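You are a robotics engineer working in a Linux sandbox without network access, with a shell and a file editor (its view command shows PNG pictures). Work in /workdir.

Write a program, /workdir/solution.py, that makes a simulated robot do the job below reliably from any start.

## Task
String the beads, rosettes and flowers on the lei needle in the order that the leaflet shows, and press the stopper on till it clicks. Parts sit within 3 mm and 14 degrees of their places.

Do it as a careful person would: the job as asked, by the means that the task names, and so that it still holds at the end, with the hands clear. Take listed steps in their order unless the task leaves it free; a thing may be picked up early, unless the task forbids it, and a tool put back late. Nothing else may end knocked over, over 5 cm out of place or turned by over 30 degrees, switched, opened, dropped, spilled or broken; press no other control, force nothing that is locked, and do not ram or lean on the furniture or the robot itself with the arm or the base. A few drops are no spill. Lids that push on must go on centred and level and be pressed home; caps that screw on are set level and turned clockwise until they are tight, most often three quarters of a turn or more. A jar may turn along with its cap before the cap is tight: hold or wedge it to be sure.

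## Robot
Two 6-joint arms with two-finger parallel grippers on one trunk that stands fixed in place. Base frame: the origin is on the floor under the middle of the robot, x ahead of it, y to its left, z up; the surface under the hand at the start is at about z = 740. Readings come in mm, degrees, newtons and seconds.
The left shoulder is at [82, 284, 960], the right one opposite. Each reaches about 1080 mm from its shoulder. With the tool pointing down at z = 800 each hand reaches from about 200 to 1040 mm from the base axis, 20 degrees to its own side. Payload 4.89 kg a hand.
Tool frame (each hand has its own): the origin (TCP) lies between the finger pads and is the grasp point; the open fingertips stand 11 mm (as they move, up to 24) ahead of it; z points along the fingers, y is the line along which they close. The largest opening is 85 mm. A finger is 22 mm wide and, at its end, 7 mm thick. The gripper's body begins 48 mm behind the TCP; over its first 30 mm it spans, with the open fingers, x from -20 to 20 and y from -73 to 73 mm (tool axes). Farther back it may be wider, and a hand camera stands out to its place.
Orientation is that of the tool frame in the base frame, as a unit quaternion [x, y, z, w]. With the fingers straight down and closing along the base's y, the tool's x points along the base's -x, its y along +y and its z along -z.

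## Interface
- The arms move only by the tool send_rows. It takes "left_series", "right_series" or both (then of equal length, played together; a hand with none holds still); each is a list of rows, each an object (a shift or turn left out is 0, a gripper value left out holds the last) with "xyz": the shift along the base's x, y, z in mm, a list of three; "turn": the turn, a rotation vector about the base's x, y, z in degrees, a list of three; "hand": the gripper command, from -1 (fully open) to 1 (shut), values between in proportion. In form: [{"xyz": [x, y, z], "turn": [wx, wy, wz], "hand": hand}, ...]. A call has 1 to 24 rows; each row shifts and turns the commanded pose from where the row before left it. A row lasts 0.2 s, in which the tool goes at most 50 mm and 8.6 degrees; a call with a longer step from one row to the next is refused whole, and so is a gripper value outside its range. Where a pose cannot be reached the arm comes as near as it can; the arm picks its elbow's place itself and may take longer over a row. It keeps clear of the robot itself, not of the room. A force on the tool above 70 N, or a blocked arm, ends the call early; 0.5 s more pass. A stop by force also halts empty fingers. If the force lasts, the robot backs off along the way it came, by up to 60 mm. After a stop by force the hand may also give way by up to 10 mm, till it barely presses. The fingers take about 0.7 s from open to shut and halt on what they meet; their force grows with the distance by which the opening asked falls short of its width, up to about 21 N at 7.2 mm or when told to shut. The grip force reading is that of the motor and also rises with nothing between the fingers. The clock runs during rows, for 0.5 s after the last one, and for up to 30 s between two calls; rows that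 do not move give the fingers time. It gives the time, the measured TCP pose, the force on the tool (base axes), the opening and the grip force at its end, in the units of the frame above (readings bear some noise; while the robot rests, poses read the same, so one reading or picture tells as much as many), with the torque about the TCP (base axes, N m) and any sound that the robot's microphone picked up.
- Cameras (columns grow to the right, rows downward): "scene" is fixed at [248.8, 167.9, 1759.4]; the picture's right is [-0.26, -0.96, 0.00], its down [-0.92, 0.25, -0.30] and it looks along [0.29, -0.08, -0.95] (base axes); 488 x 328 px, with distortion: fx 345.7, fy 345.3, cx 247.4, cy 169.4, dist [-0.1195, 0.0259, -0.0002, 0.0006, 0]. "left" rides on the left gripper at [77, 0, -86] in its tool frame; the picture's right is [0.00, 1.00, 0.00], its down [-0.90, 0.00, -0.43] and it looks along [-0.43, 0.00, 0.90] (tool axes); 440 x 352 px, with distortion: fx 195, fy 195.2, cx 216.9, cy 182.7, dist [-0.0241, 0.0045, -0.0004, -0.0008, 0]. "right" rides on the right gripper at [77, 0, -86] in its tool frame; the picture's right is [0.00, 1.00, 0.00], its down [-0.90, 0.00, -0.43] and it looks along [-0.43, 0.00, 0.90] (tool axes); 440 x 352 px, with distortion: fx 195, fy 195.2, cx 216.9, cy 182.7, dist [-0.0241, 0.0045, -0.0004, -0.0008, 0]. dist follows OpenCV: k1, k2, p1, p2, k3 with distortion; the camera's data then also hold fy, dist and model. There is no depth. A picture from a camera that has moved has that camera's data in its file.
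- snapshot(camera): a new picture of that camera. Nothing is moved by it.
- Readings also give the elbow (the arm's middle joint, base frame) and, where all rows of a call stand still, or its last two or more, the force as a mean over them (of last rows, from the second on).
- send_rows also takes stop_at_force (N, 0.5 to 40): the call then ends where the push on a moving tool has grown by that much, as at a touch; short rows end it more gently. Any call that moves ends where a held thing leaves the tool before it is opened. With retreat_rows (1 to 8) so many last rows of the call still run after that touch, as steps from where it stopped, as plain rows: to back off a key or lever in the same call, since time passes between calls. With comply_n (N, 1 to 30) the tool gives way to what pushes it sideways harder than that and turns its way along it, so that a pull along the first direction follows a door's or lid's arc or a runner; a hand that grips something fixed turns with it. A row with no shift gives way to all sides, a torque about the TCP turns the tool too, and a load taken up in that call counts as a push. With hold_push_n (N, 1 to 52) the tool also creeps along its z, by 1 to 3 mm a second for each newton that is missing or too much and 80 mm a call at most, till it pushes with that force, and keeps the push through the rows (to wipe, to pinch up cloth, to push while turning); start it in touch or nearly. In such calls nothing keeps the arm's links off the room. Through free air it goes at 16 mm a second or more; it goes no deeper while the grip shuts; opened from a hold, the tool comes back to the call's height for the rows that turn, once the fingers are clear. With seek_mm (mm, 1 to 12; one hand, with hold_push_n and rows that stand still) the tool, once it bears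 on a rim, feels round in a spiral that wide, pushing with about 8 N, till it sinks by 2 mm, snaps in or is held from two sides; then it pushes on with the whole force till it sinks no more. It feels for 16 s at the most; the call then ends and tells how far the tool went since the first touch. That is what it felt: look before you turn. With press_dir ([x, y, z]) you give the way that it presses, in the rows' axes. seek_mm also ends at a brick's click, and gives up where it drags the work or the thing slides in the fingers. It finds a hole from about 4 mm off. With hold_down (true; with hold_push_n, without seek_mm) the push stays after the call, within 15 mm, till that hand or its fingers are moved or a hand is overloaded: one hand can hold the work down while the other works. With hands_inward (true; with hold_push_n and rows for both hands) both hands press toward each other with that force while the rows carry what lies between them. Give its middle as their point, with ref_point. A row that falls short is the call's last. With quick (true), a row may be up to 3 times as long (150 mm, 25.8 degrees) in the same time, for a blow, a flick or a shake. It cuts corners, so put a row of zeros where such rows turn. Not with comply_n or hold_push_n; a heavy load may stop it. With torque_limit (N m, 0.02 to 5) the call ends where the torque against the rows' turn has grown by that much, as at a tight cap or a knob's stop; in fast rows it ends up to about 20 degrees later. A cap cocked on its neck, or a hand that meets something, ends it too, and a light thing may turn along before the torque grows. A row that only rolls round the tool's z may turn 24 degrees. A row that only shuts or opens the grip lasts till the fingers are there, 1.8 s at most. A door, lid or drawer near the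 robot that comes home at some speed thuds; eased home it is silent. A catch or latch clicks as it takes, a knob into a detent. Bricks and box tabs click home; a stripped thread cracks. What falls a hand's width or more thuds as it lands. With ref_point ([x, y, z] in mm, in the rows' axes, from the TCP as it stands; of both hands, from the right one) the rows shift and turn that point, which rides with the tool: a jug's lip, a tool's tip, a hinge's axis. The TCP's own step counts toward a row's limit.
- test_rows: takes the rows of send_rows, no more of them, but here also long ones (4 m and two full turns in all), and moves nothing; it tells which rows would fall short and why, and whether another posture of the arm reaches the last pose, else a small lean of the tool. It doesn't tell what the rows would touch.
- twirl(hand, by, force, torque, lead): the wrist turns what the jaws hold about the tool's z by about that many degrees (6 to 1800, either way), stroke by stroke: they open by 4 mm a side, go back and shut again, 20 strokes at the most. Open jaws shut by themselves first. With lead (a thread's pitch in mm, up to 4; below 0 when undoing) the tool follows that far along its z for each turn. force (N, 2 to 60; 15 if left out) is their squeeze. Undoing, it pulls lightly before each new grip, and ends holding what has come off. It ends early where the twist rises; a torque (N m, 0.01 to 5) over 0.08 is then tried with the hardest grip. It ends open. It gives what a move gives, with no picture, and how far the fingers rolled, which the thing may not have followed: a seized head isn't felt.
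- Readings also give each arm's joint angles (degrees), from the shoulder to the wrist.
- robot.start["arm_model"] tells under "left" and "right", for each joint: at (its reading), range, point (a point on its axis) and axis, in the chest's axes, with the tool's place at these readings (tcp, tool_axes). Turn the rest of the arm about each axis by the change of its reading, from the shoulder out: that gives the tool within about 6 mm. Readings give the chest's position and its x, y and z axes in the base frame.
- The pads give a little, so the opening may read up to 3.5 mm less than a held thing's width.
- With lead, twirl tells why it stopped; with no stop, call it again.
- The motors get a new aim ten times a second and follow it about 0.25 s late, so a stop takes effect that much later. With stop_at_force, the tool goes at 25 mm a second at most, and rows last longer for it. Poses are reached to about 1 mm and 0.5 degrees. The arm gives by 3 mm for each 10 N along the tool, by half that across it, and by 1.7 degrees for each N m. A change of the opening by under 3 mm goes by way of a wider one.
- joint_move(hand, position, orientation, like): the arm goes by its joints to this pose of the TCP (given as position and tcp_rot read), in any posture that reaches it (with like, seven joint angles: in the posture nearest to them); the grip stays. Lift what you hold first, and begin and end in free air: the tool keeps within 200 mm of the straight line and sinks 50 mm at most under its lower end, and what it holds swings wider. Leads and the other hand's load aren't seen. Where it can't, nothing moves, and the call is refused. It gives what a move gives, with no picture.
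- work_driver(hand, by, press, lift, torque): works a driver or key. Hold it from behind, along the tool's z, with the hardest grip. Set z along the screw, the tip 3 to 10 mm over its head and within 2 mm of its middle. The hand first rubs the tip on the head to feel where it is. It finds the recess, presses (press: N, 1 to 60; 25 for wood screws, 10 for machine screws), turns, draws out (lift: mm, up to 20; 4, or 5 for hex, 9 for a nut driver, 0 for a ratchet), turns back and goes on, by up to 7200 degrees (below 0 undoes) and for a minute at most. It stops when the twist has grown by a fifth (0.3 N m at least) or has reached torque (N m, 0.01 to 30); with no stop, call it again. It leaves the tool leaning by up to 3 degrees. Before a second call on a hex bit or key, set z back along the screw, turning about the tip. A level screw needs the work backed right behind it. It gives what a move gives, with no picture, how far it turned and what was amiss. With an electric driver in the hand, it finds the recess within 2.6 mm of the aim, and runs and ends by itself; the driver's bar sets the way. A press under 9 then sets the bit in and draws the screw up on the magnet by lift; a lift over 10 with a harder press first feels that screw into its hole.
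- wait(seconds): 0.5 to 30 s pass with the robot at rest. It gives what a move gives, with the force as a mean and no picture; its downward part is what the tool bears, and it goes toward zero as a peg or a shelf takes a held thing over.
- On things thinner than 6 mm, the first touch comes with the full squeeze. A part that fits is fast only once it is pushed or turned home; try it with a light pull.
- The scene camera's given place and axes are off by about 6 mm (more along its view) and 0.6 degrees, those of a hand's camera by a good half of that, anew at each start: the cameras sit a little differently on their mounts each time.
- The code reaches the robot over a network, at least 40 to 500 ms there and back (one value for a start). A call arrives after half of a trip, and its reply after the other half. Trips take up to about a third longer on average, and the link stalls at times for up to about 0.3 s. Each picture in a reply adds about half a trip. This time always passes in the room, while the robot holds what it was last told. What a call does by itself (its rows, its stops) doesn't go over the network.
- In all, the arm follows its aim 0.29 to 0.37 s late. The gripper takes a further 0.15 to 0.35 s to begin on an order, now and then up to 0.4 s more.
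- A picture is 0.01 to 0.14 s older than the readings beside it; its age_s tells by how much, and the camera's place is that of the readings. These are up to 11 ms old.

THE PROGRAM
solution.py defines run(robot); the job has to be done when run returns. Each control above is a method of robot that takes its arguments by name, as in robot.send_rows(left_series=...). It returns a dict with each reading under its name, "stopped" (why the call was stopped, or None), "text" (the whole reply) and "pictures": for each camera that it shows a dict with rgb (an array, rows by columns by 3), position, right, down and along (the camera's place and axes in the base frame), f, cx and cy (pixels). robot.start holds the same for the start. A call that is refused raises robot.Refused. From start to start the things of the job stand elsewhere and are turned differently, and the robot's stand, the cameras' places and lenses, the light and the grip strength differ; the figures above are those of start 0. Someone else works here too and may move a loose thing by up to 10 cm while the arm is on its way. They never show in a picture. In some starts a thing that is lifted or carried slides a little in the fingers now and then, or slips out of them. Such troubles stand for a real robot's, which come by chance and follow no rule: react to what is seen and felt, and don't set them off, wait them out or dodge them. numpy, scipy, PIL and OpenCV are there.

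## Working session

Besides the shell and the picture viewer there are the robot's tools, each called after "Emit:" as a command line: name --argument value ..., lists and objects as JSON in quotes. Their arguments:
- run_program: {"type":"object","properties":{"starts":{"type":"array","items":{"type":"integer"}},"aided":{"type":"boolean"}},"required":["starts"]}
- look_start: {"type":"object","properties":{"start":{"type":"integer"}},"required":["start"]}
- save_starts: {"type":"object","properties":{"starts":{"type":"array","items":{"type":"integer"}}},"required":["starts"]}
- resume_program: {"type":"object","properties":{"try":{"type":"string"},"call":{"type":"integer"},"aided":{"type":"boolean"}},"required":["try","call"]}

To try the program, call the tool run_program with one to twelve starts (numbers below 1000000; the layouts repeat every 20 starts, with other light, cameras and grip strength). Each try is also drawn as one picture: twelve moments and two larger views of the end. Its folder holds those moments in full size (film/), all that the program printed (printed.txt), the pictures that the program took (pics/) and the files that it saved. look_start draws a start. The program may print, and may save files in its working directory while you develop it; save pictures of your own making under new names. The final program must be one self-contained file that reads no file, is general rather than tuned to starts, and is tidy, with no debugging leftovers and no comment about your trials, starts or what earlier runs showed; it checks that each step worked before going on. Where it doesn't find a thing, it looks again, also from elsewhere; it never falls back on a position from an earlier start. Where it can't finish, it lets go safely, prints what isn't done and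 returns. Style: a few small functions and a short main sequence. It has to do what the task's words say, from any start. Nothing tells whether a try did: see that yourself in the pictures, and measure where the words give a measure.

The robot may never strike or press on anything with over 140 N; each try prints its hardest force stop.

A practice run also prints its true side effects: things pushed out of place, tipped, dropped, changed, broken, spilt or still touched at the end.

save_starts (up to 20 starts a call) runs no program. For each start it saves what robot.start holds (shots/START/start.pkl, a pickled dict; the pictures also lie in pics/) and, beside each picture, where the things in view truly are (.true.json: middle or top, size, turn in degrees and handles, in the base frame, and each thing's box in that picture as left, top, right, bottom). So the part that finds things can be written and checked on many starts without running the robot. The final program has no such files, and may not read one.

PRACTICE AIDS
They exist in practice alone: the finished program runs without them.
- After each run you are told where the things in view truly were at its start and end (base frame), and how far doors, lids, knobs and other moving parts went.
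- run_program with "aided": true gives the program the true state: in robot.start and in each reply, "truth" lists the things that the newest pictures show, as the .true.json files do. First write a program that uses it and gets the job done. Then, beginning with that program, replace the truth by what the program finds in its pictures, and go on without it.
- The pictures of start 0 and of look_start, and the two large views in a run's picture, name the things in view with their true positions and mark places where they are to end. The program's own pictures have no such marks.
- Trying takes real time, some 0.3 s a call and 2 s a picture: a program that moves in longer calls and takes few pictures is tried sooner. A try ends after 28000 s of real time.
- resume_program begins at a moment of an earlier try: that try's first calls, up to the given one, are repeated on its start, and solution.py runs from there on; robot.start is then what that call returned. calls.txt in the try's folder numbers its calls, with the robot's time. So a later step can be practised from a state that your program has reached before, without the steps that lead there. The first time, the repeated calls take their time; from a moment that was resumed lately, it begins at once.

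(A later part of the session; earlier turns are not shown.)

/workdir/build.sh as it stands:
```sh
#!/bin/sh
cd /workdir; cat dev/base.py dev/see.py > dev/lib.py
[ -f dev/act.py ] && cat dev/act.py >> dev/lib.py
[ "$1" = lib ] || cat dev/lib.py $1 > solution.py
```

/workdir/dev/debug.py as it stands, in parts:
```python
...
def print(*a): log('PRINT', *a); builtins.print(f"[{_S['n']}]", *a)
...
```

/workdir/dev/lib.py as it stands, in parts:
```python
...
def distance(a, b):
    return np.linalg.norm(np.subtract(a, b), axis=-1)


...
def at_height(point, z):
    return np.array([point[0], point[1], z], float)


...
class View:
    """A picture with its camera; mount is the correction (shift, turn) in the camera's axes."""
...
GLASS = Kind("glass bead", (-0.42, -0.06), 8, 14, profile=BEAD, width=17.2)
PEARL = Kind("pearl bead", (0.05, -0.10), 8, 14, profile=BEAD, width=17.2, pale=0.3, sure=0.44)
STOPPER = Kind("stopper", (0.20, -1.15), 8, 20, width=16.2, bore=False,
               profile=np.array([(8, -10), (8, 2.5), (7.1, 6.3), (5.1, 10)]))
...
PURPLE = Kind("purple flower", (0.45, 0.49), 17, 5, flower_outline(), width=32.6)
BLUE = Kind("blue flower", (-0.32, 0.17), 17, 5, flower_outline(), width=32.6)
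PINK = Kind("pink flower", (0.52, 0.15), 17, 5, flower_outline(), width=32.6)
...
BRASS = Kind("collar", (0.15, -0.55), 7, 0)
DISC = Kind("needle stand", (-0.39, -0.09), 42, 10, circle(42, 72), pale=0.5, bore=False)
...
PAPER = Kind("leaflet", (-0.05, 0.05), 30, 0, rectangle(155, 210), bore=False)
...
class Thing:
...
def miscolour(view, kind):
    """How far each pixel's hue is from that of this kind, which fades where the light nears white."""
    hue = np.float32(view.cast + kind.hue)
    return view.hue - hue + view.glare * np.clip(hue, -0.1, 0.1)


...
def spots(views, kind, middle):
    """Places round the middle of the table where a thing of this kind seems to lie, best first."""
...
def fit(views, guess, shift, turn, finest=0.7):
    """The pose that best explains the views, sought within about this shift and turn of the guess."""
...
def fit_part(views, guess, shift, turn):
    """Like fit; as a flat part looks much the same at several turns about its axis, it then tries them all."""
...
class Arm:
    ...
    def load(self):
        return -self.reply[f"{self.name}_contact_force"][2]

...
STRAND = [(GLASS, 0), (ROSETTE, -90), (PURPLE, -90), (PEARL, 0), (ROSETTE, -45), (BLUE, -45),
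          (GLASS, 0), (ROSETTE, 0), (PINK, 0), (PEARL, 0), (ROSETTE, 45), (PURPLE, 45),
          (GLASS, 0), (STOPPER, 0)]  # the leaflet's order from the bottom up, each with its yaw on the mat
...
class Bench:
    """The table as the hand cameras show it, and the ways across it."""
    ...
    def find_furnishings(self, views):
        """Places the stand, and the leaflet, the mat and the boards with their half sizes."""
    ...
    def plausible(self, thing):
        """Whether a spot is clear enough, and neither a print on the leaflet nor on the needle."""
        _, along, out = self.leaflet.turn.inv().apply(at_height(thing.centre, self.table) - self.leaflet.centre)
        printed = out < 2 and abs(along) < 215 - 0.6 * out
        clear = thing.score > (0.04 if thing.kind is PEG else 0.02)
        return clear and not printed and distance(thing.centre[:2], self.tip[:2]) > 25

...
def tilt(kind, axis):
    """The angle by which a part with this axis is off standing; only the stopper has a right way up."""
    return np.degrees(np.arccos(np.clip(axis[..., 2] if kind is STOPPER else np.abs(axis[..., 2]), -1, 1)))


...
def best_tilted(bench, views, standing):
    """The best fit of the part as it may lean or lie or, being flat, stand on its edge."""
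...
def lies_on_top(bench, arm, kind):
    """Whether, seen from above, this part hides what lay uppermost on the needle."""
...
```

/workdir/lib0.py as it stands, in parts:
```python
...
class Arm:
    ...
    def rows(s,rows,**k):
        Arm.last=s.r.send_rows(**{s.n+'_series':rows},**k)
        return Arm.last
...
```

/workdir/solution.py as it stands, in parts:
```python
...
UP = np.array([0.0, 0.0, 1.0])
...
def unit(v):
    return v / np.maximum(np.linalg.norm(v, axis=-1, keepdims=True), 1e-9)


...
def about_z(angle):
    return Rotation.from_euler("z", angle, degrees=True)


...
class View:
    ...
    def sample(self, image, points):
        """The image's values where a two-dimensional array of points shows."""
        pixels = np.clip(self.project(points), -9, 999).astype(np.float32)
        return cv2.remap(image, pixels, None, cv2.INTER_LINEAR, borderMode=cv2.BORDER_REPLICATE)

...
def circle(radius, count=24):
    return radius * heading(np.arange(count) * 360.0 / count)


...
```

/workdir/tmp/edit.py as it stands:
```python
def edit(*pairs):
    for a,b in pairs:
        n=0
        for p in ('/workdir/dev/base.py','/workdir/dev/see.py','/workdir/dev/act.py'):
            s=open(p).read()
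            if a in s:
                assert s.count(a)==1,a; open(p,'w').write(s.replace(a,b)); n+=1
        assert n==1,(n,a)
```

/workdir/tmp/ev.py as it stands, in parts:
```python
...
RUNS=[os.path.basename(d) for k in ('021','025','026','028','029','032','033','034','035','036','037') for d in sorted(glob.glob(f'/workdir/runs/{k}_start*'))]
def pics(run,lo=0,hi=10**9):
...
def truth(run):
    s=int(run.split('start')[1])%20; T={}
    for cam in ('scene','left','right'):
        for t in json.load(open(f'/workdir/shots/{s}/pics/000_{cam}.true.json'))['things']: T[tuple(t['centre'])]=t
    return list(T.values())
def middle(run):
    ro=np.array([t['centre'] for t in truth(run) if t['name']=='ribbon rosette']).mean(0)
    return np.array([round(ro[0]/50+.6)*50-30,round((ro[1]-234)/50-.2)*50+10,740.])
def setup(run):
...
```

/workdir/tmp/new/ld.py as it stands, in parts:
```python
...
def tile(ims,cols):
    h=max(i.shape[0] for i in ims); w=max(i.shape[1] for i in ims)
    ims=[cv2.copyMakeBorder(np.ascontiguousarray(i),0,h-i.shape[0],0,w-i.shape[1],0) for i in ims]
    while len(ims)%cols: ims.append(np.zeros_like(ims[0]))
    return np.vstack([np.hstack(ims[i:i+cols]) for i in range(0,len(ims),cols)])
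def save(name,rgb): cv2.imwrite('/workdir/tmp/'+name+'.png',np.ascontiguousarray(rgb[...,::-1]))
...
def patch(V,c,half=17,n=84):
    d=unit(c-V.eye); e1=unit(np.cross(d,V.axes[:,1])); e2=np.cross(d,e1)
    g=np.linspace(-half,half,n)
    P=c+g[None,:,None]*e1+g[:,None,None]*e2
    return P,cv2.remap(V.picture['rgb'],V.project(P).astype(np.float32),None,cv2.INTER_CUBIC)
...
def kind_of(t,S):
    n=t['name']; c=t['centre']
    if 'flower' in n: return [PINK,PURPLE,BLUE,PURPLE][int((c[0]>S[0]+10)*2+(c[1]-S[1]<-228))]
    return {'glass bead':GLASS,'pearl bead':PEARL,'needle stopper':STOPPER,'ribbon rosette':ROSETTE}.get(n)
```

View /workdir/tmp/o.png

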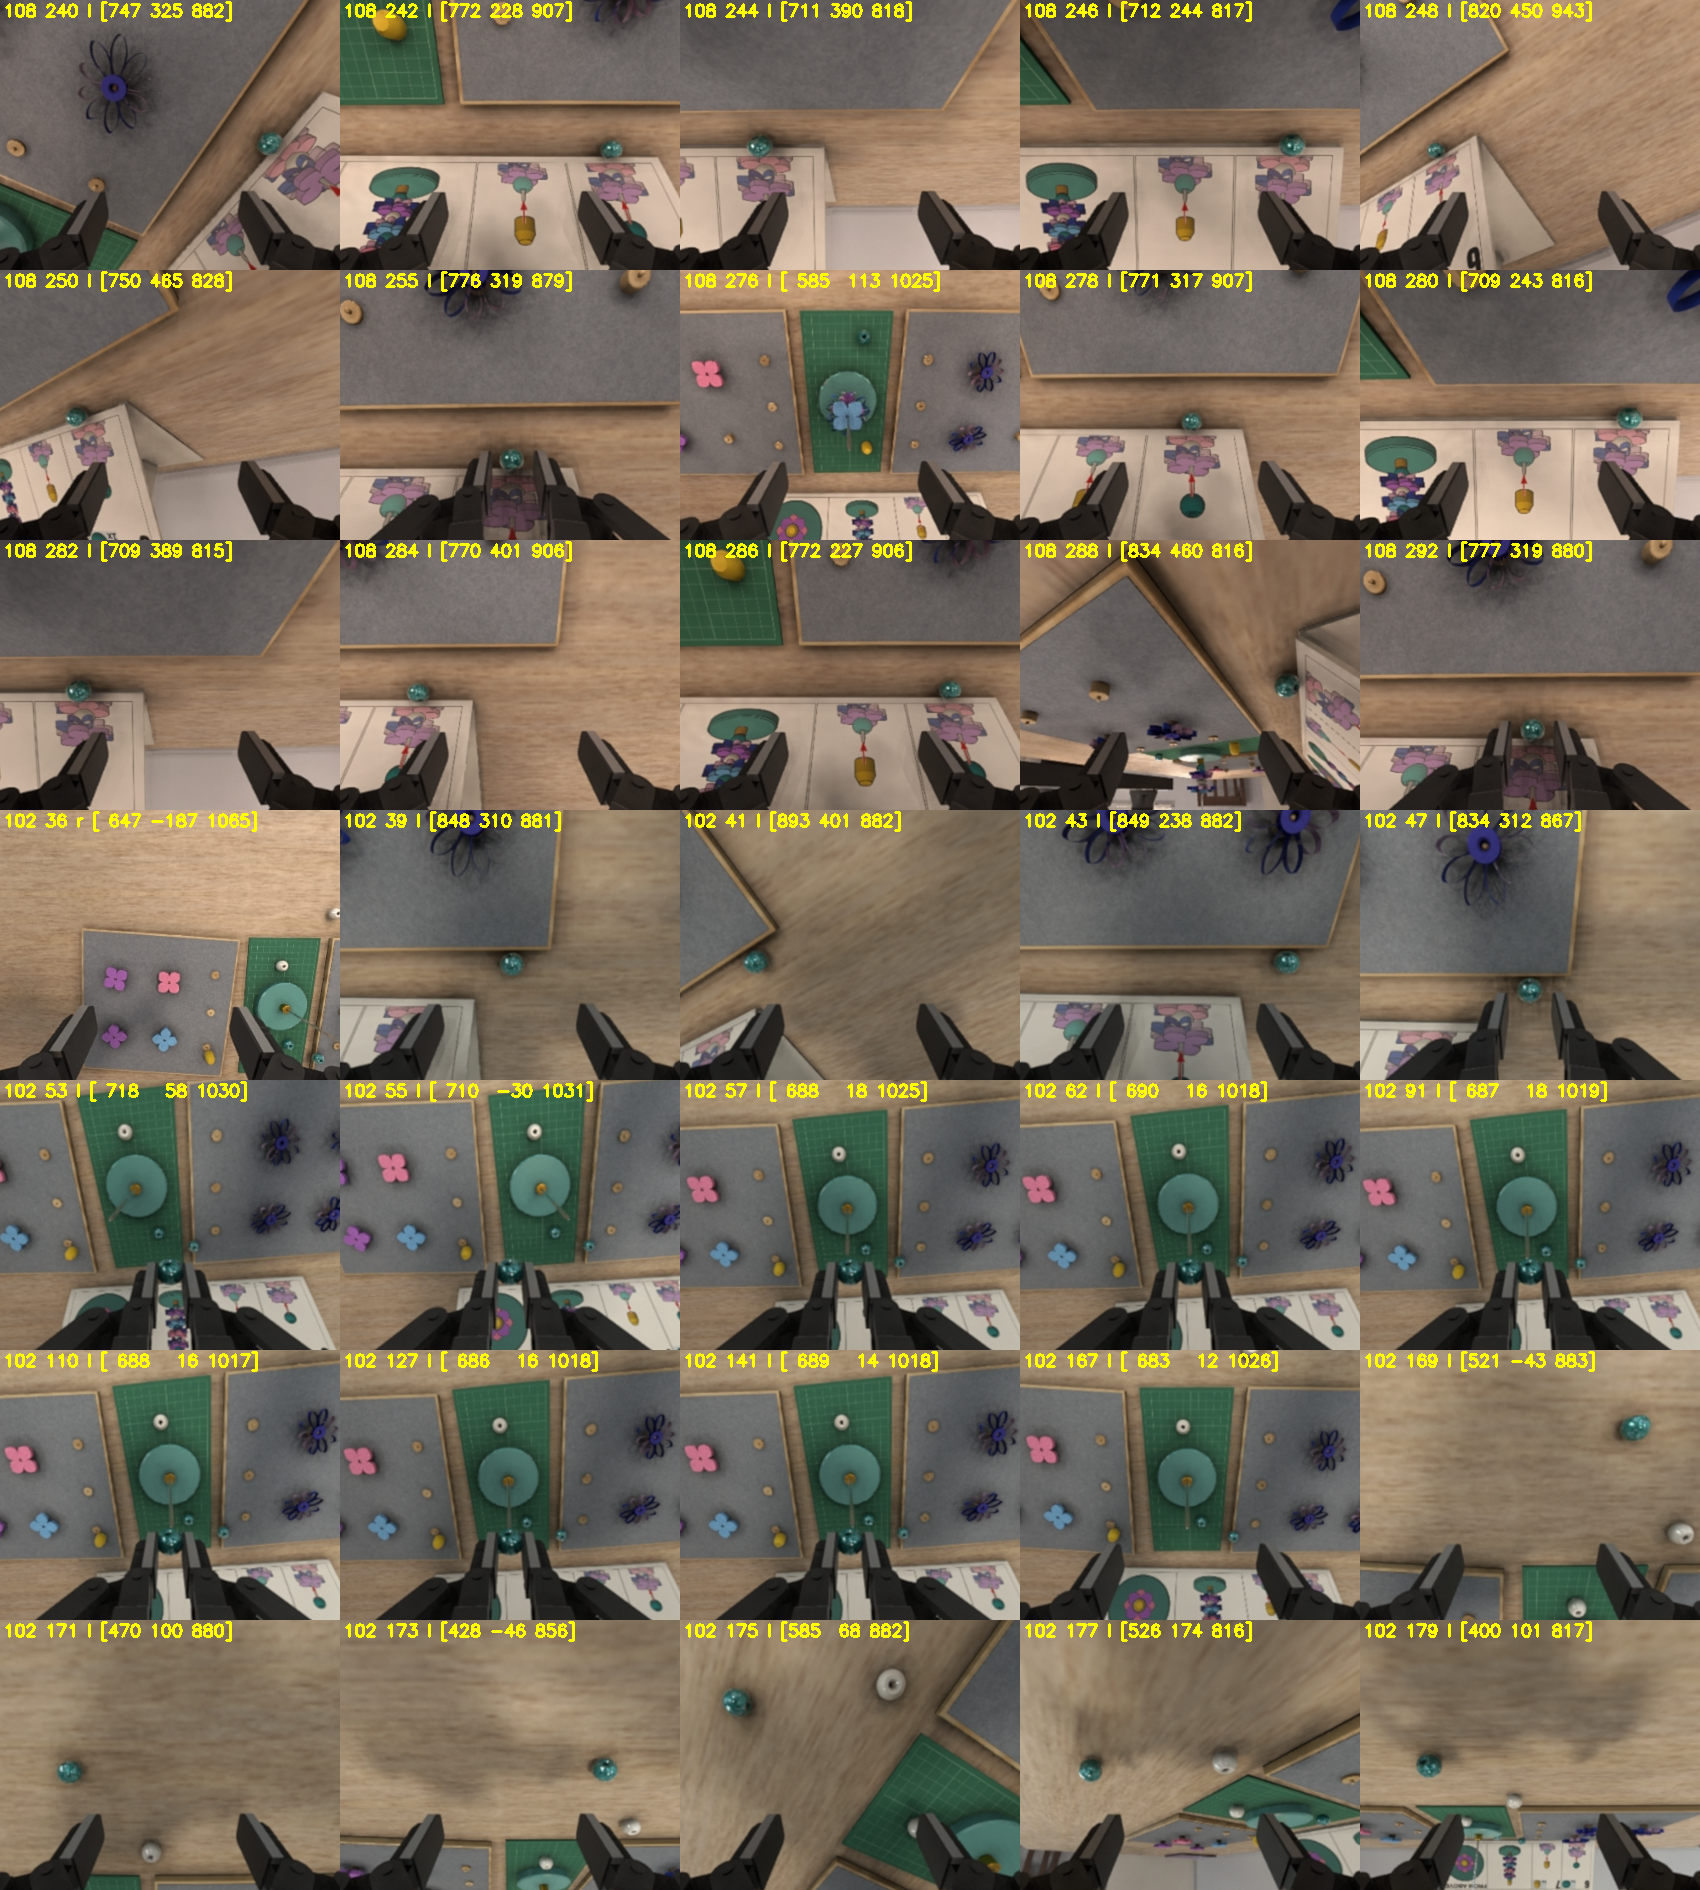

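```bash
cd /workdir && ./build.sh dev/debug.py && python -m py_compile solution.py && awk 'length>120' dev/lib.py | wc -l
```

```text
0
```

Emit:
run_program --starts '[106,108,103,53]' --aided true

```text
start 106: the program ran to its end; ended at 999 s after 610 calls; force stops 0; side effects: none; picture: runs/033_start106/film.png
truly, at the start (base frame, mm): glass bead middle [562.0, 47.0, 747.0], turned 34.0 degrees; ribbon rosette middle [770.0, 148.0, 762.0], turned -73.0 degrees; lei flower middle [670.0, -310.0, 761.0], turned -56.0 degrees; pearl bead middle [816.0, -162.0, 757.0], turned 126.0 degrees; ribbon rosette middle [770.0, 240.0, 762.0], turned -22.0 degrees; lei flower middle [770.0, -225.0, 761.0], turned -5.0 degrees; glass bead middle [804.0, 64.0, 757.0], turned -171.0 degrees; ribbon rosette middle [670.0, 148.0, 762.0], turned 29.0 degrees; lei flower middle [670.0, -225.0, 761.0], turned 46.0 degrees; pearl bead middle [562.0, -159.0, 747.0], turned 54.0 degrees; ribbon rosette middle [670.0, 240.0, 762.0], turned 80.0 degrees; lei flower middle [770.0, -310.0, 761.0], turned 97.0 degrees; glass bead middle [587.0, -45.0, 747.0], turned -76.0 degrees; needle stopper middle [829.0, -78.0, 753.0], turned 166.0 degrees; strand petal board middle [720.0, -243.0, 751.0], turned -90.0 degrees; strand rosette board middle [720.0, 163.0, 751.0], turned -90.0 degrees
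truly, at the end (base frame, mm): ribbon rosette middle [708.0, -41.0, 835.0], turned 0.0 degrees; lei flower middle [708.0, -41.0, 791.0], turned -1.0 degrees; ribbon rosette middle [708.0, -41.0, 860.0], turned 42.0 degrees; lei flower middle [708.0, -41.0, 816.0], turned -43.0 degrees; glass bead middle [709.0, -42.0, 875.0], turned -161.0 degrees; ribbon rosette middle [708.0, -41.0, 811.0], turned -46.0 degrees; lei flower middle [708.0, -41.0, 841.0], turned 90.0 degrees; ribbon rosette middle [708.0, -41.0, 786.0], turned -91.0 degrees; lei flower middle [709.0, -41.0, 866.0], turned 135.0 degrees; needle stopper middle [709.0, -41.0, 895.0], turned 157.0 degrees; strand petal board middle [720.0, -243.0, 751.0], turned -90.0 degrees; strand rosette board middle [720.0, 163.0, 751.0], turned -90.0 degrees; lei needle stand middle [709.0, -41.0, 820.0], turned -90.0 degrees; strand cutting mat middle [719.0, -41.0, 741.0], turned -90.0 degrees
[311] Trying again: no pink flower is in sight.
[331] Trying again: no pink flower is in sight.
[351] Trying again: no pink flower is in sight.
[371] Trying again: no pink flower is in sight.
[391] Trying again: no pink flower is in sight.

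start 108: the program ran to its end; ended at 849 s after 540 calls; force stops 0; side effects: none; picture: runs/033_start108/film.png
truly, at the start (base frame, mm): glass bead middle [777.0, 168.0, 750.0], turned 60.0 degrees; ribbon rosette middle [720.0, 298.0, 762.0], turned -73.0 degrees; lei flower middle [620.0, -161.0, 761.0], turned -56.0 degrees; pearl bead middle [530.0, -200.0, 747.0], turned -85.0 degrees; ribbon rosette middle [720.0, 390.0, 762.0], turned -22.0 degrees; lei flower middle [720.0, -76.0, 761.0], turned -5.0 degrees; glass bead middle [576.0, 132.0, 750.0], turned 112.0 degrees; ribbon rosette middle [620.0, 299.0, 762.0], turned 29.0 degrees; lei flower middle [620.0, -76.0, 761.0], turned 46.0 degrees; pearl bead middle [788.0, -119.0, 757.0], turned 167.0 degrees; ribbon rosette middle [620.0, 391.0, 762.0], turned 80.0 degrees; lei flower middle [720.0, -161.0, 761.0], turned 97.0 degrees; glass bead middle [835.0, 318.0, 748.0], turned 57.0 degrees; needle stopper middle [740.0, 142.0, 753.0], turned 69.0 degrees; strand petal board middle [670.0, -93.0, 751.0], turned -90.0 degrees; strand rosette board middle [670.0, 313.0, 751.0], turned -90.0 degrees
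truly, at the end (base frame, mm): ribbon rosette middle [662.0, 111.0, 860.0], turned 44.0 degrees; lei flower middle [662.0, 111.0, 791.0], turned 1.0 degrees; ribbon rosette middle [661.0, 111.0, 835.0], turned -4.0 degrees; lei flower middle [662.0, 111.0, 816.0], turned -45.0 degrees; glass bead middle [662.0, 111.0, 875.0], turned 108.0 degrees; ribbon rosette middle [662.0, 111.0, 811.0], turned -45.0 degrees; lei flower middle [662.0, 110.0, 841.0], turned 90.0 degrees; ribbon rosette middle [662.0, 111.0, 786.0], turned -89.0 degrees; lei flower middle [662.0, 111.0, 866.0], turned 136.0 degrees; needle stopper middle [662.0, 111.0, 895.0], turned 88.0 degrees; strand rosette board middle [670.0, 313.0, 751.0], turned -90.0 degrees; lei needle stand middle [662.0, 111.0, 820.0], turned -90.0 degrees; strand cutting mat middle [671.0, 110.0, 741.0], turned -90.0 degrees; strand petal board middle [670.0, -93.0, 751.0], turned -90.0 degrees
[144] Trying again: the pearl bead has moved.

start 103: the program ran to its end; ended at 1103 s after 567 calls; force stops 0; side effects: none; picture: runs/033_start103/film.png
truly, at the start (base frame, mm): glass bead middle [420.0, 345.0, 747.0], turned 105.0 degrees; ribbon rosette middle [620.0, 299.0, 762.0], turned -73.0 degrees; lei flower middle [520.0, -160.0, 761.0], turned -56.0 degrees; pearl bead middle [610.0, -246.0, 747.0], turned 65.0 degrees; ribbon rosette middle [620.0, 391.0, 762.0], turned -22.0 degrees; lei flower middle [620.0, -75.0, 761.0], turned -5.0 degrees; glass bead middle [483.0, 114.0, 750.0], turned -92.0 degrees; ribbon rosette middle [520.0, 299.0, 762.0], turned 29.0 degrees; lei flower middle [520.0, -75.0, 761.0], turned 46.0 degrees; pearl bead middle [418.0, -151.0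, 748.0], turned -79.0 degrees; ribbon rosette middle [520.0, 391.0, 762.0], turned 80.0 degrees; lei flower middle [620.0, -160.0, 761.0], turned 97.0 degrees; glass bead middle [451.0, 168.0, 750.0], turned -33.0 degrees; needle stopper middle [422.0, 206.0, 750.0], turned 13.0 degrees; strand rosette board middle [570.0, 313.0, 751.0], turned -90.0 degrees; strand petal board middle [570.0, -93.0, 751.0], turned -90.0 degrees
truly, at the end (base frame, mm): ribbon rosette middle [560.0, 110.0, 811.0], turned -45.0 degrees; lei flower middle [559.0, 111.0, 791.0], turned -1.0 degrees; ribbon rosette middle [559.0, 111.0, 835.0], turned 0.0 degrees; lei flower middle [559.0, 110.0, 816.0], turned -45.0 degrees; glass bead middle [560.0, 109.0, 875.0], turned -99.0 degrees; ribbon rosette middle [560.0, 110.0, 860.0], turned 45.0 degrees; lei flower middle [560.0, 110.0, 841.0], turned 89.0 degrees; pearl bead middle [559.0, 111.0, 850.0], turned -61.0 degrees; ribbon rosette middle [559.0, 110.0, 786.0], turned -89.0 degrees; lei flower middle [559.0, 109.0, 865.0], turned 141.0 degrees; glass bead middle [560.0, 110.0, 825.0], turned 62.0 degrees; needle stopper middle [559.0, 110.0, 895.0], turned 16.0 degrees; strand rosette board middle [570.0, 313.0, 751.0], turned -90.0 degrees; lei needle stand middle [559.0, 110.0, 820.0], turned -90.0 degrees; strand cutting mat middle [570.0, 110.0, 741.0], turned -90.0 degrees; strand petal board middle [570.0, -92.0, 751.0], turned -90.0 degrees
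[269] Trying again: the blue flower lay 11 degrees off its place.
[359] Trying again: the pearl bead has slipped out of the fingers.

start 53: the program ran to its end; ended at 838 s after 483 calls; force stops 0; side effects: none; picture: runs/033_start53/film.png
truly, at the start (base frame, mm): glass bead middle [868.0, 43.0, 757.0], turned 178.0 degrees; ribbon rosette middle [820.0, 148.0, 762.0], turned -73.0 degrees; lei flower middle [720.0, -311.0, 761.0], turned -56.0 degrees; pearl bead middle [883.0, -41.0, 750.0], turned 121.0 degrees; ribbon rosette middle [820.0, 240.0, 762.0], turned -22.0 degrees; lei flower middle [820.0, -226.0, 761.0], turned -5.0 degrees; glass bead middle [871.0, 317.0, 747.0], turned -71.0 degrees; ribbon rosette middle [720.0, 148.0, 762.0], turned 29.0 degrees; lei flower middle [720.0, -226.0, 761.0], turned 46.0 degrees; pearl bead middle [688.0, -405.0, 747.0], turned 33.0 degrees; ribbon rosette middle [720.0, 240.0, 762.0], turned 80.0 degrees; lei flower middle [820.0, -311.0, 761.0], turned 97.0 degrees; glass bead middle [624.0, 238.0, 747.0], turned -123.0 degrees; needle stopper middle [652.0, -313.0, 760.0], turned 70.0 degrees; strand rosette board middle [770.0, 163.0, 751.0], turned -90.0 degrees; strand petal board middle [770.0, -243.0, 751.0], turned -90.0 degrees
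truly, at the end (base frame, mm): glass bead middle [760.0, -42.0, 875.0], turned 169.0 degrees; ribbon rosette middle [759.0, -42.0, 860.0], turned 45.0 degrees; lei flower middle [760.0, -43.0, 791.0], turned 1.0 degrees; ribbon rosette middle [759.0, -42.0, 835.0], turned 0.0 degrees; lei flower middle [760.0, -42.0, 816.0], turned -45.0 degrees; ribbon rosette middle [760.0, -43.0, 786.0], turned -89.0 degrees; lei flower middle [760.0, -41.0, 841.0], turned 91.0 degrees; ribbon rosette middle [760.0, -43.0, 810.0], turned -45.0 degrees; lei flower middle [760.0, -42.0, 865.0], turned 135.0 degrees; needle stopper middle [760.0, -42.0, 895.0], turned 75.0 degrees; strand petal board middle [770.0, -243.0, 751.0], turned -90.0 degrees; strand rosette board middle [769.0, 163.0, 751.0], turned -90.0 degrees; lei needle stand middle [760.0, -42.0, 820.0], turned -90.0 degrees; strand cutting mat middle [770.0, -41.0, 741.0], turned -90.0 degrees
```

```bash
cd /workdir && cp tmp/final_v10.py solution.py; cd tmp; cat > ev9.py <<'EOF'
from ev import *
cv2.setNumThreads(1)
S={}; rows=[]
for run in RUNS[:60]:
    C,mid,V=setup(run); s=int(run[9:])
    for t in truth(run):
        k=kind_of(t,mid-(10,0,0))
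        if k is None: continue
        c=np.array(t['centre'])+(2.5*UP if k.flat else 0); ims=[]
        for v in V:
            if v.sample(v.unhidden,c[None,None])[0,0]<.99: continue
            d=unit(c-v.eye); e1=unit(np.cross(d,v.axes[:,1])); e2=np.cross(d,e1)
            P=(c+(about_z(t['yaw']).apply(circle(11,4)) if k.radius>10 else circle(4.5,12) if k.flat else circle(5,12)[:,:2]@np.array([e1,e2])))[None]
            rgb=np.median(v.sample(v.picture['rgb'],P)[0],0); hue=np.median(v.sample(v.hue,P)[0],0)
            S.setdefault(k.name,[]).append([s,*rgb,*(hue-v.cast),*v.cast])
            if s in (106,103,44) and k.radius>10: ims.append(patch(v,c,30,50)[1])
        if ims: im=tile((ims+[np.zeros((50,50,3),np.uint8)]*10)[:10],10); cv2.putText(im,str(s),(2,12),0,.45,(255,255,0),1); rows.append(im)
save('o',tile(rows,2)); pickle.dump(S,open('allstats.pkl','wb'))
for k,A in S.items():
    A=np.array(A); top=A[:,1:4].max(1); print(k)
    for lo,hi in ((0,150),(150,215),(215,238),(238,250),(250,254),(254,256)):
        m=(top>=lo)&(top<hi)
        if m.sum()>2: print('   ',lo,hi,m.sum(),np.median(A[m,4:6],0),'range',np.percentile(A[m,4],[2,98]),np.percentile(A[m,5],[2,98]))
A=np.array(S['pink flower']); print(A[A[:,0]==106])
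EOF
python ev9.py
```

```text
glass bead
    0 150 1244 [-0.41 -0.08] range [-0.6  -0.27] [-0.11 -0.04]
    150 215 26 [-0.23 -0.08] range [-0.54 -0.05] [-0.12 -0.04]
rosette
    0 150 1916 [0.07 0.68] range [0.05 0.09] [0.6  0.73]
    150 215 67 [0.07 0.69] range [0.06 0.09] [0.64 0.73]
purple flower
    0 150 290 [0.45 0.51] range [0.42 0.47] [0.49 0.53]
    150 215 617 [0.45 0.49] range [0.43 0.46] [0.47 0.51]
    215 238 47 [0.43 0.47] range [0.41 0.45] [0.44 0.5 ]
    238 250 3 [0.43 0.48] range [0.42 0.43] [0.45 0.49]
pearl bead
    0 150 152 [ 0.06 -0.1 ] range [-0.    0.09] [-0.12 -0.05]
    150 215 509 [ 0.05 -0.09] range [0.02 0.08] [-0.13 -0.07]
    215 238 83 [ 0.04 -0.09] range [-0.    0.07] [-0.11 -0.04]
    238 250 28 [ 0.02 -0.08] range [-0.03  0.05] [-0.09 -0.05]
    250 254 7 [-0.   -0.07] range [-0.03  0.05] [-0.09 -0.04]
    254 256 30 [-0.02 -0.06] range [-0.11  0.02] [-0.09 -0.02]
blue flower
    0 150 40 [-0.34  0.18] range [-0.35 -0.32] [0.17 0.2 ]
    150 215 316 [-0.33  0.17] range [-0.35 -0.29] [0.14 0.19]
    215 238 73 [-0.31  0.16] range [-0.33 -0.26] [0.11 0.17]
    238 250 20 [-0.31  0.15] range [-0.32 -0.27] [0.12 0.17]
    250 254 7 [-0.31  0.14] range [-0.33 -0.23] [0.04 0.16]
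    254 256 4 [-0.3   0.12] range [-0.31 -0.29] [0.09 0.13]
pink flower
    0 150 10 [0.52 0.17] range [0.51 0.54] [0.16 0.17]
    150 215 224 [0.53 0.17] range [0.5  0.54] [0.15 0.18]
    215 238 127 [0.51 0.15] range [0.43 0.53] [0.14 0.17]
    238 250 68 [0.49 0.15] range [0.37 0.52] [0.13 0.17]
    250 254 20 [0.49 0.15] range [0.36 0.51] [0.13 0.17]
    254 256 74 [0.39 0.14] range [0.22 0.49] [0.13 0.16]
stopper
    0 150 78 [ 0.21 -1.12] range [0.17 0.25] [-1.23 -0.96]
    150 215 242 [ 0.2  -1.12] range [0.13 0.23] [-1.24 -0.91]
    215 238 43 [ 0.18 -1.12] range [0.1  0.21] [-1.24 -0.87]
    238 250 15 [ 0.16 -1.06] range [0.06 0.19] [-1.24 -0.77]
    250 254 5 [ 0.12 -1.03] range [0.12 0.15] [-1.16 -0.99]
    254 256 6 [ 0.06 -1.07] range [0.01 0.15] [-1.17 -0.81]
[[106.   254.5  179.5  205.5    0.25   0.14   0.08  -0.01]
 [106.   254.5  177.5  202.5    0.26   0.14   0.08  -0.01]
 [106.   255.   181.5  208.5    0.24   0.14   0.08  -0.01]
 [106.   255.   161.   184.     0.35   0.14   0.08  -0.01]
 [106.   255.   180.5  207.5    0.25   0.14   0.08  -0.01]
 [106.   255.   190.5  218.5    0.2    0.14   0.08  -0.01]
 [106.   255.   192.   219.5    0.19   0.14   0.08  -0.01]
 [106.   255.   176.   202.5    0.27   0.14   0.08  -0.01]
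 [106.   255.   169.   193.5    0.31   0.14   0.08  -0.01]]
```

View /workdir/tmp/o.png

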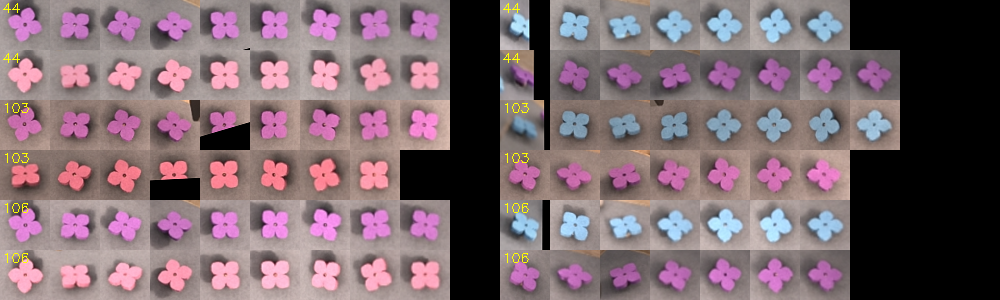

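```bash
cd /workdir/tmp && cat > ev10.py <<'EOF'
from ev import *
import lib
cv2.setNumThreads(1)
o={**pickle.load(open('ev2_0.pkl','rb')),**pickle.load(open('ev2_1.pkl','rb'))}
fade=lib.miscolour
def phys(lo,hi,lim):
    def f(view,kind):
        rgb=np.float32(view.picture['rgb'])
        level=np.log(rgb+12)-np.float32(np.insert(view.cast+kind.hue,1,0))
        level+=np.clip((rgb-lo)/(hi-lo),0,1)*np.minimum(level.max(2,keepdims=True)-level,lim)
        return level[...,::2]-level[...,1:2]
    return f
M_=[fade,phys(230,250,.4)]
for run in [r for r in RUNS[:60] if int(r[9:]) in (106,103,41,44,78,63,52,40)][int(sys.argv[1])::2]:
    C,mid,V0=setup(run); b=Bench(FakeRobot); b.middle=mid; b.table=739.6; r=o[run]
    b.stand=Thing(DISC,r['stand']); b.leaflet=fit(V0[4:9]+V0[13:],Thing(PAPER, mid + (252, 0, 134), Rotation.from_euler("y", -60, degrees=True)),(30,150,0),(0,0,8),2)
    for gain in (1,1.2):
        V=[View({**v.picture,'rgb':np.uint8(np.clip(v.picture['rgb']*float(gain),0,255))},C[v.picture['arm']][0],85,v.cast) for v in V0]
        s=f'{run[9:]:>3} x{gain:.1f}'
        for kind in (PEARL,PINK,BLUE,PURPLE,STOPPER):
          tt=[np.array(t['centre']) for t in truth(run) if kind_of(t,mid-(10,0,0)) is kind]; s+=' |'
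          for lib.miscolour in M_:
            for v in V: v.maps={}
            sp=[t for t in lib.spots(V,kind,mid) if b.plausible(t)]
            good=[max([t.score for t in sp if distance(t.centre[:2],c[:2])<12],default=0) for c in tt]
            bad=[t for t in sp if min(distance(t.centre[:2],c[:2]) for c in tt)>=12]
            s+=f" {min(good)*1000:3.0f}/{bad[0].score*1000 if bad else 0:<2.0f}"
        print(s,flush=True)
EOF
export OMP_NUM_THREADS=1 OPENBLAS_NUM_THREADS=1; (timeout 400 python ev10.py 0 >e0.txt & timeout 400 python ev10.py 1 >e1.txt; wait); echo "pearl | pink | blue | purple | stopper  (fade, physical)"; sort -k2,2 -k1n e0.txt e1.txt
```

```text
pearl | pink | blue | purple | stopper  (fade, physical)
 40 x1.0 | 107/20 105/20 |  45/0  128/0  |  97/0  115/0  | 138/0  138/0  | 116/0  116/0 
 41 x1.0 | 100/0   73/0  |  45/0  132/0  |  64/0  111/0  | 142/0  142/0  |  85/0  128/0 
 44 x1.0 | 101/0   84/0  |  40/0  118/0  | 104/0  110/0  | 139/0  139/0  |  99/0   76/0 
 52 x1.0 | 127/0  115/0  |  62/0  122/0  |  87/0   91/0  | 143/0  138/0  |  83/0   74/0 
 63 x1.0 | 118/0  122/21 |  69/0  109/0  |  99/0  111/0  | 141/0  141/0  | 125/0  132/0 
 78 x1.0 |  78/0   82/0  | 124/0  124/0  | 108/0  108/0  | 130/0  130/0  | 142/0  142/0 
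103 x1.0 | 104/0  102/0  |  61/0  122/0  | 116/0  118/0  | 142/0  144/0  | 131/0  140/0 
106 x1.0 |  79/22  79/24 |   0/0  125/0  |  78/0  102/0  | 140/0  140/0  |  98/0  144/0 
 40 x1.2 |  85/0   78/24 |   0/0  131/0  |  60/0  114/0  | 116/24 137/41 | 100/0  127/0 
 41 x1.2 |  87/0   43/0  |   0/0  130/0  |  47/0  113/0  | 119/25 144/0  |  75/0  127/0 
 44 x1.2 | 125/0   64/0  |   0/0  123/0  |  68/0  110/0  | 128/21 139/0  |  85/0  107/0 
 52 x1.2 | 107/0  106/0  |   0/0  128/0  |  39/0  121/0  | 119/0  149/0  |  85/0  108/0 
 63 x1.2 | 133/0   86/20 |   0/0  123/0  |  65/0  104/34 | 129/0  144/0  |  73/0  146/0 
 78 x1.2 |  93/0   65/0  | 118/0  121/0  | 106/0  106/0  | 129/0  129/0  | 143/0  143/0 
103 x1.2 |  79/0   81/0  |  22/0  121/0  | 109/0  118/0  | 116/0  147/0  | 113/0  143/0 
106 x1.2 |  58/0   54/23 |   0/0  122/0  |  51/0  123/0  | 114/0  141/61 |  31/0  185/0 
```

```bash
cd /workdir && cmp solution.py tmp/final_v10.py && echo "solution = v10" && grep -n "glare\|miscolour" dev/base.py dev/see.py dev/act.py && grep -n -A8 "^def lies_on_top" dev/act.py
```

```text
solution = v10
dev/base.py:83:        self.glare = np.clip((np.float32(picture["rgb"]).max(2, keepdims=True) - 215) / 40, 0, 1)
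dev/see.py:88:def miscolour(view, kind):
dev/see.py:91:    return view.hue - hue + view.glare * np.clip(hue, -0.1, 0.1)
dev/see.py:99:        unlike = np.linalg.norm(miscolour(view, kind) @ eased, axis=2)
dev/see.py:125:    off = np.linalg.norm(on_ring(view.sample(miscolour(view, kind), ground), size - margin).mean(0), axis=2)
618:def lies_on_top(bench, arm, kind):
619-    """Whether, seen from above, this part hides what lay uppermost on the needle."""
620-    view, level = look_down_needle(bench, arm), bench.stack_top + (13 if kind is STOPPER else -1)
621-    hue = np.median(view.sample(view.hue, at_height(bench.tip, level) + circle(5.0)[None])[0], axis=0) - view.cast
622-    if kind is STOPPER:  # strong light bleaches it, but nothing else there is at all yellow
623-        return hue[1] < -0.3 or any(each.clicked for each in bench.arms)
624-    return distance(hue, kind.hue) < distance(hue, (bench.strung[-1] if bench.strung else BRASS).hue)
625-
626-
```

```bash
cd /workdir/tmp && python - <<'EOF'
from edit import edit
edit(
('''        self.glare = np.clip((np.float32(picture["rgb"]).max(2, keepdims=True) - 215) / 40, 0, 1)\n''',''),
('''    """How far each pixel's hue is from that of this kind, which fades where the light nears white."""
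    hue = np.float32(view.cast + kind.hue)
    return view.hue - hue + view.glare * np.clip(hue, -0.1, 0.1)
''','''    """How far each pixel's hue is from this kind's; a channel at its limit may be brighter than it shows."""
    rgb = np.float32(view.picture["rgb"])
    level = np.log(rgb + 12) - np.float32(np.insert(view.cast + kind.hue, 1, 0))
    level += np.clip((rgb - 230) / 20, 0, 1) * np.minimum(level.max(2, keepdims=True) - level, 0.4)
    return level[..., ::2] - level[..., 1:2]
'''),
('''    hue = np.median(view.sample(view.hue, at_height(bench.tip, level) + circle(5.0)[None])[0], axis=0) - view.cast
    if kind is STOPPER:  # strong light bleaches it, but nothing else there is at all yellow
        return hue[1] < -0.3 or any(each.clicked for each in bench.arms)
    return distance(hue, kind.hue) < distance(hue, (bench.strung[-1] if bench.strung else BRASS).hue)
''','''    ring, below = at_height(bench.tip, level) + circle(5.0)[None], bench.strung[-1] if bench.strung else BRASS
    own, other = (np.median(view.sample(miscolour(view, each), ring)[0], axis=0) for each in (kind, below))
    if kind is STOPPER:  # its gloss dulls its hue, but the bead below is not at all yellow
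        return other[1] < -0.24 or any(each.clicked for each in bench.arms)
    return np.linalg.norm(own) < np.linalg.norm(other)
'''),
)
EOF
cd .. && ./build.sh lib && cd tmp && cat > ev11.py <<'EOF'
"""furnishings and close looks with the clipping model, on the brightest runs"""
from ev import *
cv2.setNumThreads(1)
A=pickle.load(open('triples.pkl','rb')); rng=np.random.default_rng(0)
K={'pearl bead':PEARL,'glass bead':GLASS,'needle stopper':STOPPER}
def insp(b,vs,kind,c):
    standing=fit_part(vs,Thing(kind,c),(6,6,9),(0,0,0)); part=best_tilted(b,vs,standing)
    return standing if part.score.mean() < standing.score.mean() + 0.035 or tilt(kind, part.axis) < 10 else part
for run in [r for r in RUNS if int(r[9:]) in (106,103,41,44,78,63,52,40,107,43) and r[:3]!='033'][int(sys.argv[1])::2]:
    C,mid,V=setup(run); b=Bench(FakeRobot); b.middle=mid; b.table=739.6; b.find_furnishings(V[4:9]+V[13:])
    s=f"{run[9:]:>3} stand{b.stand.centre[:2]-mid[:2]}{np.sort(b.stand.score)[-2]:.2f} leaf{(b.leaflet.centre-mid)[:2].round()} mat{b.mat.yaw:.1f},{np.sort(b.mat.score)[-2]:.2f} "+''.join(str((p.centre-mid)[:2].round()) for p,_ in b.plates[2:])
    for n,c,tr in A[run]:
        if n=='glass bead': continue
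        P=pics(run,tr[0],tr[-1]); vs=[View(P[m],C[P[m]['arm']][0],85,C[P[m]['arm']][1]) for m in tr]
        p=insp(b,vs,K[n],at_height(c+rng.normal(size=3)*2,752)); s+=f" {n[0]}:{np.median(p.score):.2f},e{distance(p.centre,c):.1f},t{tilt(p.kind,p.axis):.0f}"
    print(s,flush=True)
if sys.argv[1]=='0':
    run='032_start106'; C=pickle.load(open(f'cal/{run}.pkl','rb')); P=pics(run,160,394); out=[]
    for tr,c in (((168,170,172),(896,-252)),((224,226,228),(836,-128)),((256,258,260),(838,-128)),((287,289,291),(950,-250)),((319,321,323),(950,-245)),((351,353,355),(838,-128)),((382,384,386),(950,-245))):
        vs=[View(P[m],C[P[m]['arm']][0],85,C[P[m]['arm']][1]) for m in tr]
        out.append(np.median(insp(b,vs,PEARL,at_height(c,752)).score))
    print('false pearls',np.array(out))
EOF
export OMP_NUM_THREADS=1 OPENBLAS_NUM_THREADS=1; (timeout 280 python ev11.py 0 >e0.txt 2>&1 & timeout 280 python ev11.py 1 >e1.txt 2>&1; wait); cat e0.txt e1.txt | tr -s ' '
cat > ev12.py <<'EOF'
"""lies_on_top, old against new, on the recorded looks down the needle"""
from ev import *
import lib, json
n=diff=0; worst=[]
for run in [r for r in RUNS if int(r[9:]) in (103,41,44,78,63,52,40,53,67) and r[:3]!='033']:
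    C=pickle.load(open(f'cal/{run}.pkl','rb')); mid=middle(run); P=pics(run,37,2000); b=Bench(FakeRobot); b.middle=mid; b.table=739.6
    for c,p in P.items():
        tcp=p['position']+np.array([p['right'],p['down'],p['along']]).T@np.array([0,0.9*77-0.43*86,0.43*77+0.9*86])
        if abs(tcp[2]-939.6)>3 or distance(tcp[:2],mid[:2]-(10,0))>8 or abs(p['along'][2]+.9)>.02: continue
        v=View(p,C[p['arm']][0],45,C[p['arm']][1]); b.stand=Thing(DISC,tcp); lib.look_down_needle=lambda *a:v
        for k in range(14):
            b.strung=[x for x,_ in STRAND[:k]]; kind=STRAND[k][0]; level=b.stack_top+(13 if kind is STOPPER else -1)
            hue=np.median(v.sample(v.hue,at_height(b.tip,level)+circle(5.0)[None])[0],axis=0)-v.cast
            old=hue[1]<-.3 if kind is STOPPER else distance(hue,kind.hue)<distance(hue,(b.strung[-1] if k else BRASS).hue)
            new=lib.lies_on_top(b,None,kind); n+=1
            if old!=new: worst.append((run[9:],c,kind.name,bool(old),bool(new),hue.round(2).tolist()))
print(n,len(worst)); [print(w) for w in worst[:14]]
EOF
timeout 200 python ev12.py
```

```text
 41 stand[-10.11 -0.67]0.63 leaf[254. -22.] mat-0.2,0.70 [ 3. 210.][ 3. -207.] p:1.03,e0.8,t0 p:1.08,e0.7,t0 n:0.50,e1.3,t0
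 52 stand[-10.52 1.21]0.64 leaf[255. 80.] mat0.4,0.61 [ 2. 204.][ -0. -202.] p:1.22,e0.6,t0
 44 stand[-10.95 0.27]0.66 leaf[274. -0.] mat-0.2,0.71 [ -1. 203.][ 1. -203.] p:1.06,e0.7,t0 p:1.11,e0.5,t13 n:0.55,e0.8,t0
 78 stand[-10.15 -0.66]0.71 leaf[251. 108.] mat0.0,0.72 [ -1. 203.][ 0. -204.] p:1.08,e0.9,t0 p:1.05,e0.7,t0 n:0.51,e2.2,t0
106 stand[-10.6 -0.27]0.62 leaf[259. -70.] mat-0.4,0.67 [ -1. 202.][ 1. -203.]
false pearls [0.36 0.33 0.38 0.36 0.33 0.28 0.39]
 43 stand[-9.82 2.22]0.64 leaf[239. -63.] mat-0.3,0.56 [ 0. 204.][ 1. -202.] p:1.03,e0.9,t0 p:0.61,e1.0,t46 n:0.44,e2.8,t0
 40 stand[-10.58 -0.24]0.67 leaf[243. -33.] mat0.3,0.73 [ 1. 202.][ 1. -203.] p:1.09,e0.3,t0 p:1.03,e1.8,t0 n:0.51,e0.4,t0
 63 stand[-10.35 0.15]0.60 leaf[239. -64.] mat0.0,0.57 [ 1. 203.][ 1. -204.] p:0.98,e1.2,t0 p:0.65,e2.0,t47 n:0.42,e4.0,t0
103 stand[-10.16 0.56]0.59 leaf[240. -60.] mat-0.1,0.61 [ -1. 202.][ 1. -202.] p:1.03,e0.8,t0 p:0.68,e0.9,t55 n:0.50,e0.8,t0
107 stand[-9.71 0.18]0.58 leaf[257. -43.] mat0.4,0.61 [ -0. 202.][ 2. -202.] p:0.52,e4.0,t76 p:1.17,e1.5,t0 n:0.62,e1.1,t0
3360 9
('40', 214, 'rosette', False, True, [0.07999999821186066, 0.009999999776482582])
('40', 279, 'rosette', False, True, [-0.3100000023841858, 0.15000000596046448])
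('40', 281, 'rosette', False, True, [-0.3100000023841858, 0.15000000596046448])
('40', 386, 'pearl bead', True, False, [0.30000001192092896, 0.15000000596046448])
('53', 165, 'rosette', False, True, [0.05999999865889549, 0.029999999329447746])
('53', 340, 'pearl bead', True, False, [0.3499999940395355, 0.12999999523162842])
('53', 555, 'purple flower', False, True, [-0.10999999940395355, 0.009999999776482582])
('63', 217, 'rosette', False, True, [-0.3100000023841858, 0.17000000178813934])
('78', 375, 'glass bead', True, False, [0.17000000178813934, -0.05000000074505806])
```

```bash
cd /workdir && ./build.sh && cp solution.py tmp/final_v11.py && python -m py_compile solution.py && awk 'length>120' solution.py | wc -l && diff tmp/final_v10.py solution.py
```

```text
0
214a215
>     sure: float = 0.28  # the score with which a close look confirms it
230c231
< PEARL = Kind("pearl bead", (0.05, -0.10), 8, 14, profile=BEAD, width=17.2, pale=0.3)
---
> PEARL = Kind("pearl bead", (0.05, -0.10), 8, 14, profile=BEAD, width=17.2, pale=0.3, sure=0.44)
233c234
< ROSETTE = Kind("rosette", (0.07, 0.70), 7, 6, circle(7.4), width=41.2, narrow=0, period=180)
---
> ROSETTE = Kind("rosette", (0.07, 0.70), 7, 6, circle(7.4), width=41.2, sure=0.7, narrow=0, period=180)
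242a244
> PRINTED_DISC = np.array([-88.5, -141.5, 0.0])  # where the leaflet shows the green stand from above
261a264,271
> def miscolour(view, kind):
>     """How far each pixel's hue is from this kind's; a channel at its limit may be brighter than it shows."""
>     rgb = np.float32(view.picture["rgb"])
>     level = np.log(rgb + 12) - np.float32(np.insert(view.cast + kind.hue, 1, 0))
>     level += np.clip((rgb - 230) / 20, 0, 1) * np.minimum(level.max(2, keepdims=True) - level, 0.4)
>     return level[..., ::2] - level[..., 1:2]
> 
> 
267c277
<         unlike = np.linalg.norm((view.hue - view.cast - hue) @ eased, axis=2)
---
>         unlike = np.linalg.norm(miscolour(view, kind) @ eased, axis=2)
290,293c300,304
<     like, hue = view.sample(likeness(view, kind), ground), view.sample(view.hue, ground)
<     lead = on_ring(like, size - margin).mean(0) - np.sort(on_ring(like, size + margin), 0)[-3:].mean(0)
<     off = np.linalg.norm(on_ring(hue, size - margin).mean(0) - np.float32(view.cast + kind.hue), axis=2)
<     return lead * np.exp(-(off / (0.1 + 0.3 * np.linalg.norm(kind.hue))) ** 2)
---
>     like = view.sample(likeness(view, kind), ground)
>     rivals = np.sort(on_ring(like, size + margin), 0)[-2 if kind.pale else -3:]  # pale edges and corners abound
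>     lead = on_ring(like, size - margin).mean(0) - rivals.mean(0)
>     off = np.linalg.norm(on_ring(view.sample(miscolour(view, kind), ground), size - margin).mean(0), axis=2)
>     return lead * np.exp(-(off / max(0.1 + 0.3 * np.linalg.norm(kind.hue), 0.2)) ** 2)
336c347
<     """How well each pose explains the view: by its edge, its dark bore and a rosette's blue loops."""
---
>     """How well each pose explains the view: by its edge, a dark bore, a rosette's loops or the leaflet's disc."""
348a360,362
>     if kind is PAPER:
>         outer, inner = (place(circle(51 + side * reach) + PRINTED_DISC) for side in (1, -1))
>         score += 0.5 * contrast(view, view.hue[..., 0], outer, inner, 0.15).mean(1)
557c571
<         self.false_spots, self.failed_grips = [], []
---
>         self.tried_spots, self.failed_grips = [], []
648c662
<             found.sort(key=lambda thing: sum(distance(thing.centre, place) < 15 for place in self.false_spots))
---
>             found.sort(key=self.promise, reverse=True)
650a665,668
>     def promise(self, thing):
>         """A spot's score, which shrinks each time that a hand has gone there in vain."""
>         return thing.score * 0.4 ** sum(distance(thing.centre, place) < 15 for place in self.tried_spots)
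> 
795,796c813
<     if np.median(part.score) < (0.7 if kind is ROSETTE else 0.28):
<         bench.false_spots.append(guess.centre)
---
>     if np.median(part.score) < kind.sure:
910a928
>         bench.tried_spots.append(guess.centre)
998,1001c1016,1020
<     hue = np.median(view.sample(view.hue, at_height(bench.tip, level) + circle(5.0)[None])[0], axis=0) - view.cast
<     if kind is STOPPER:  # strong light bleaches it, but nothing else there is at all yellow
<         return hue[1] < -0.3 or any(each.clicked for each in bench.arms)
<     return distance(hue, kind.hue) < distance(hue, (bench.strung[-1] if bench.strung else BRASS).hue)
---
>     ring, below = at_height(bench.tip, level) + circle(5.0)[None], bench.strung[-1] if bench.strung else BRASS
>     own, other = (np.median(view.sample(miscolour(view, each), ring)[0], axis=0) for each in (kind, below))
>     if kind is STOPPER:  # its gloss dulls its hue, but the bead below is not at all yellow
>         return other[1] < -0.24 or any(each.clicked for each in bench.arms)
>     return np.linalg.norm(own) < np.linalg.norm(other)
```

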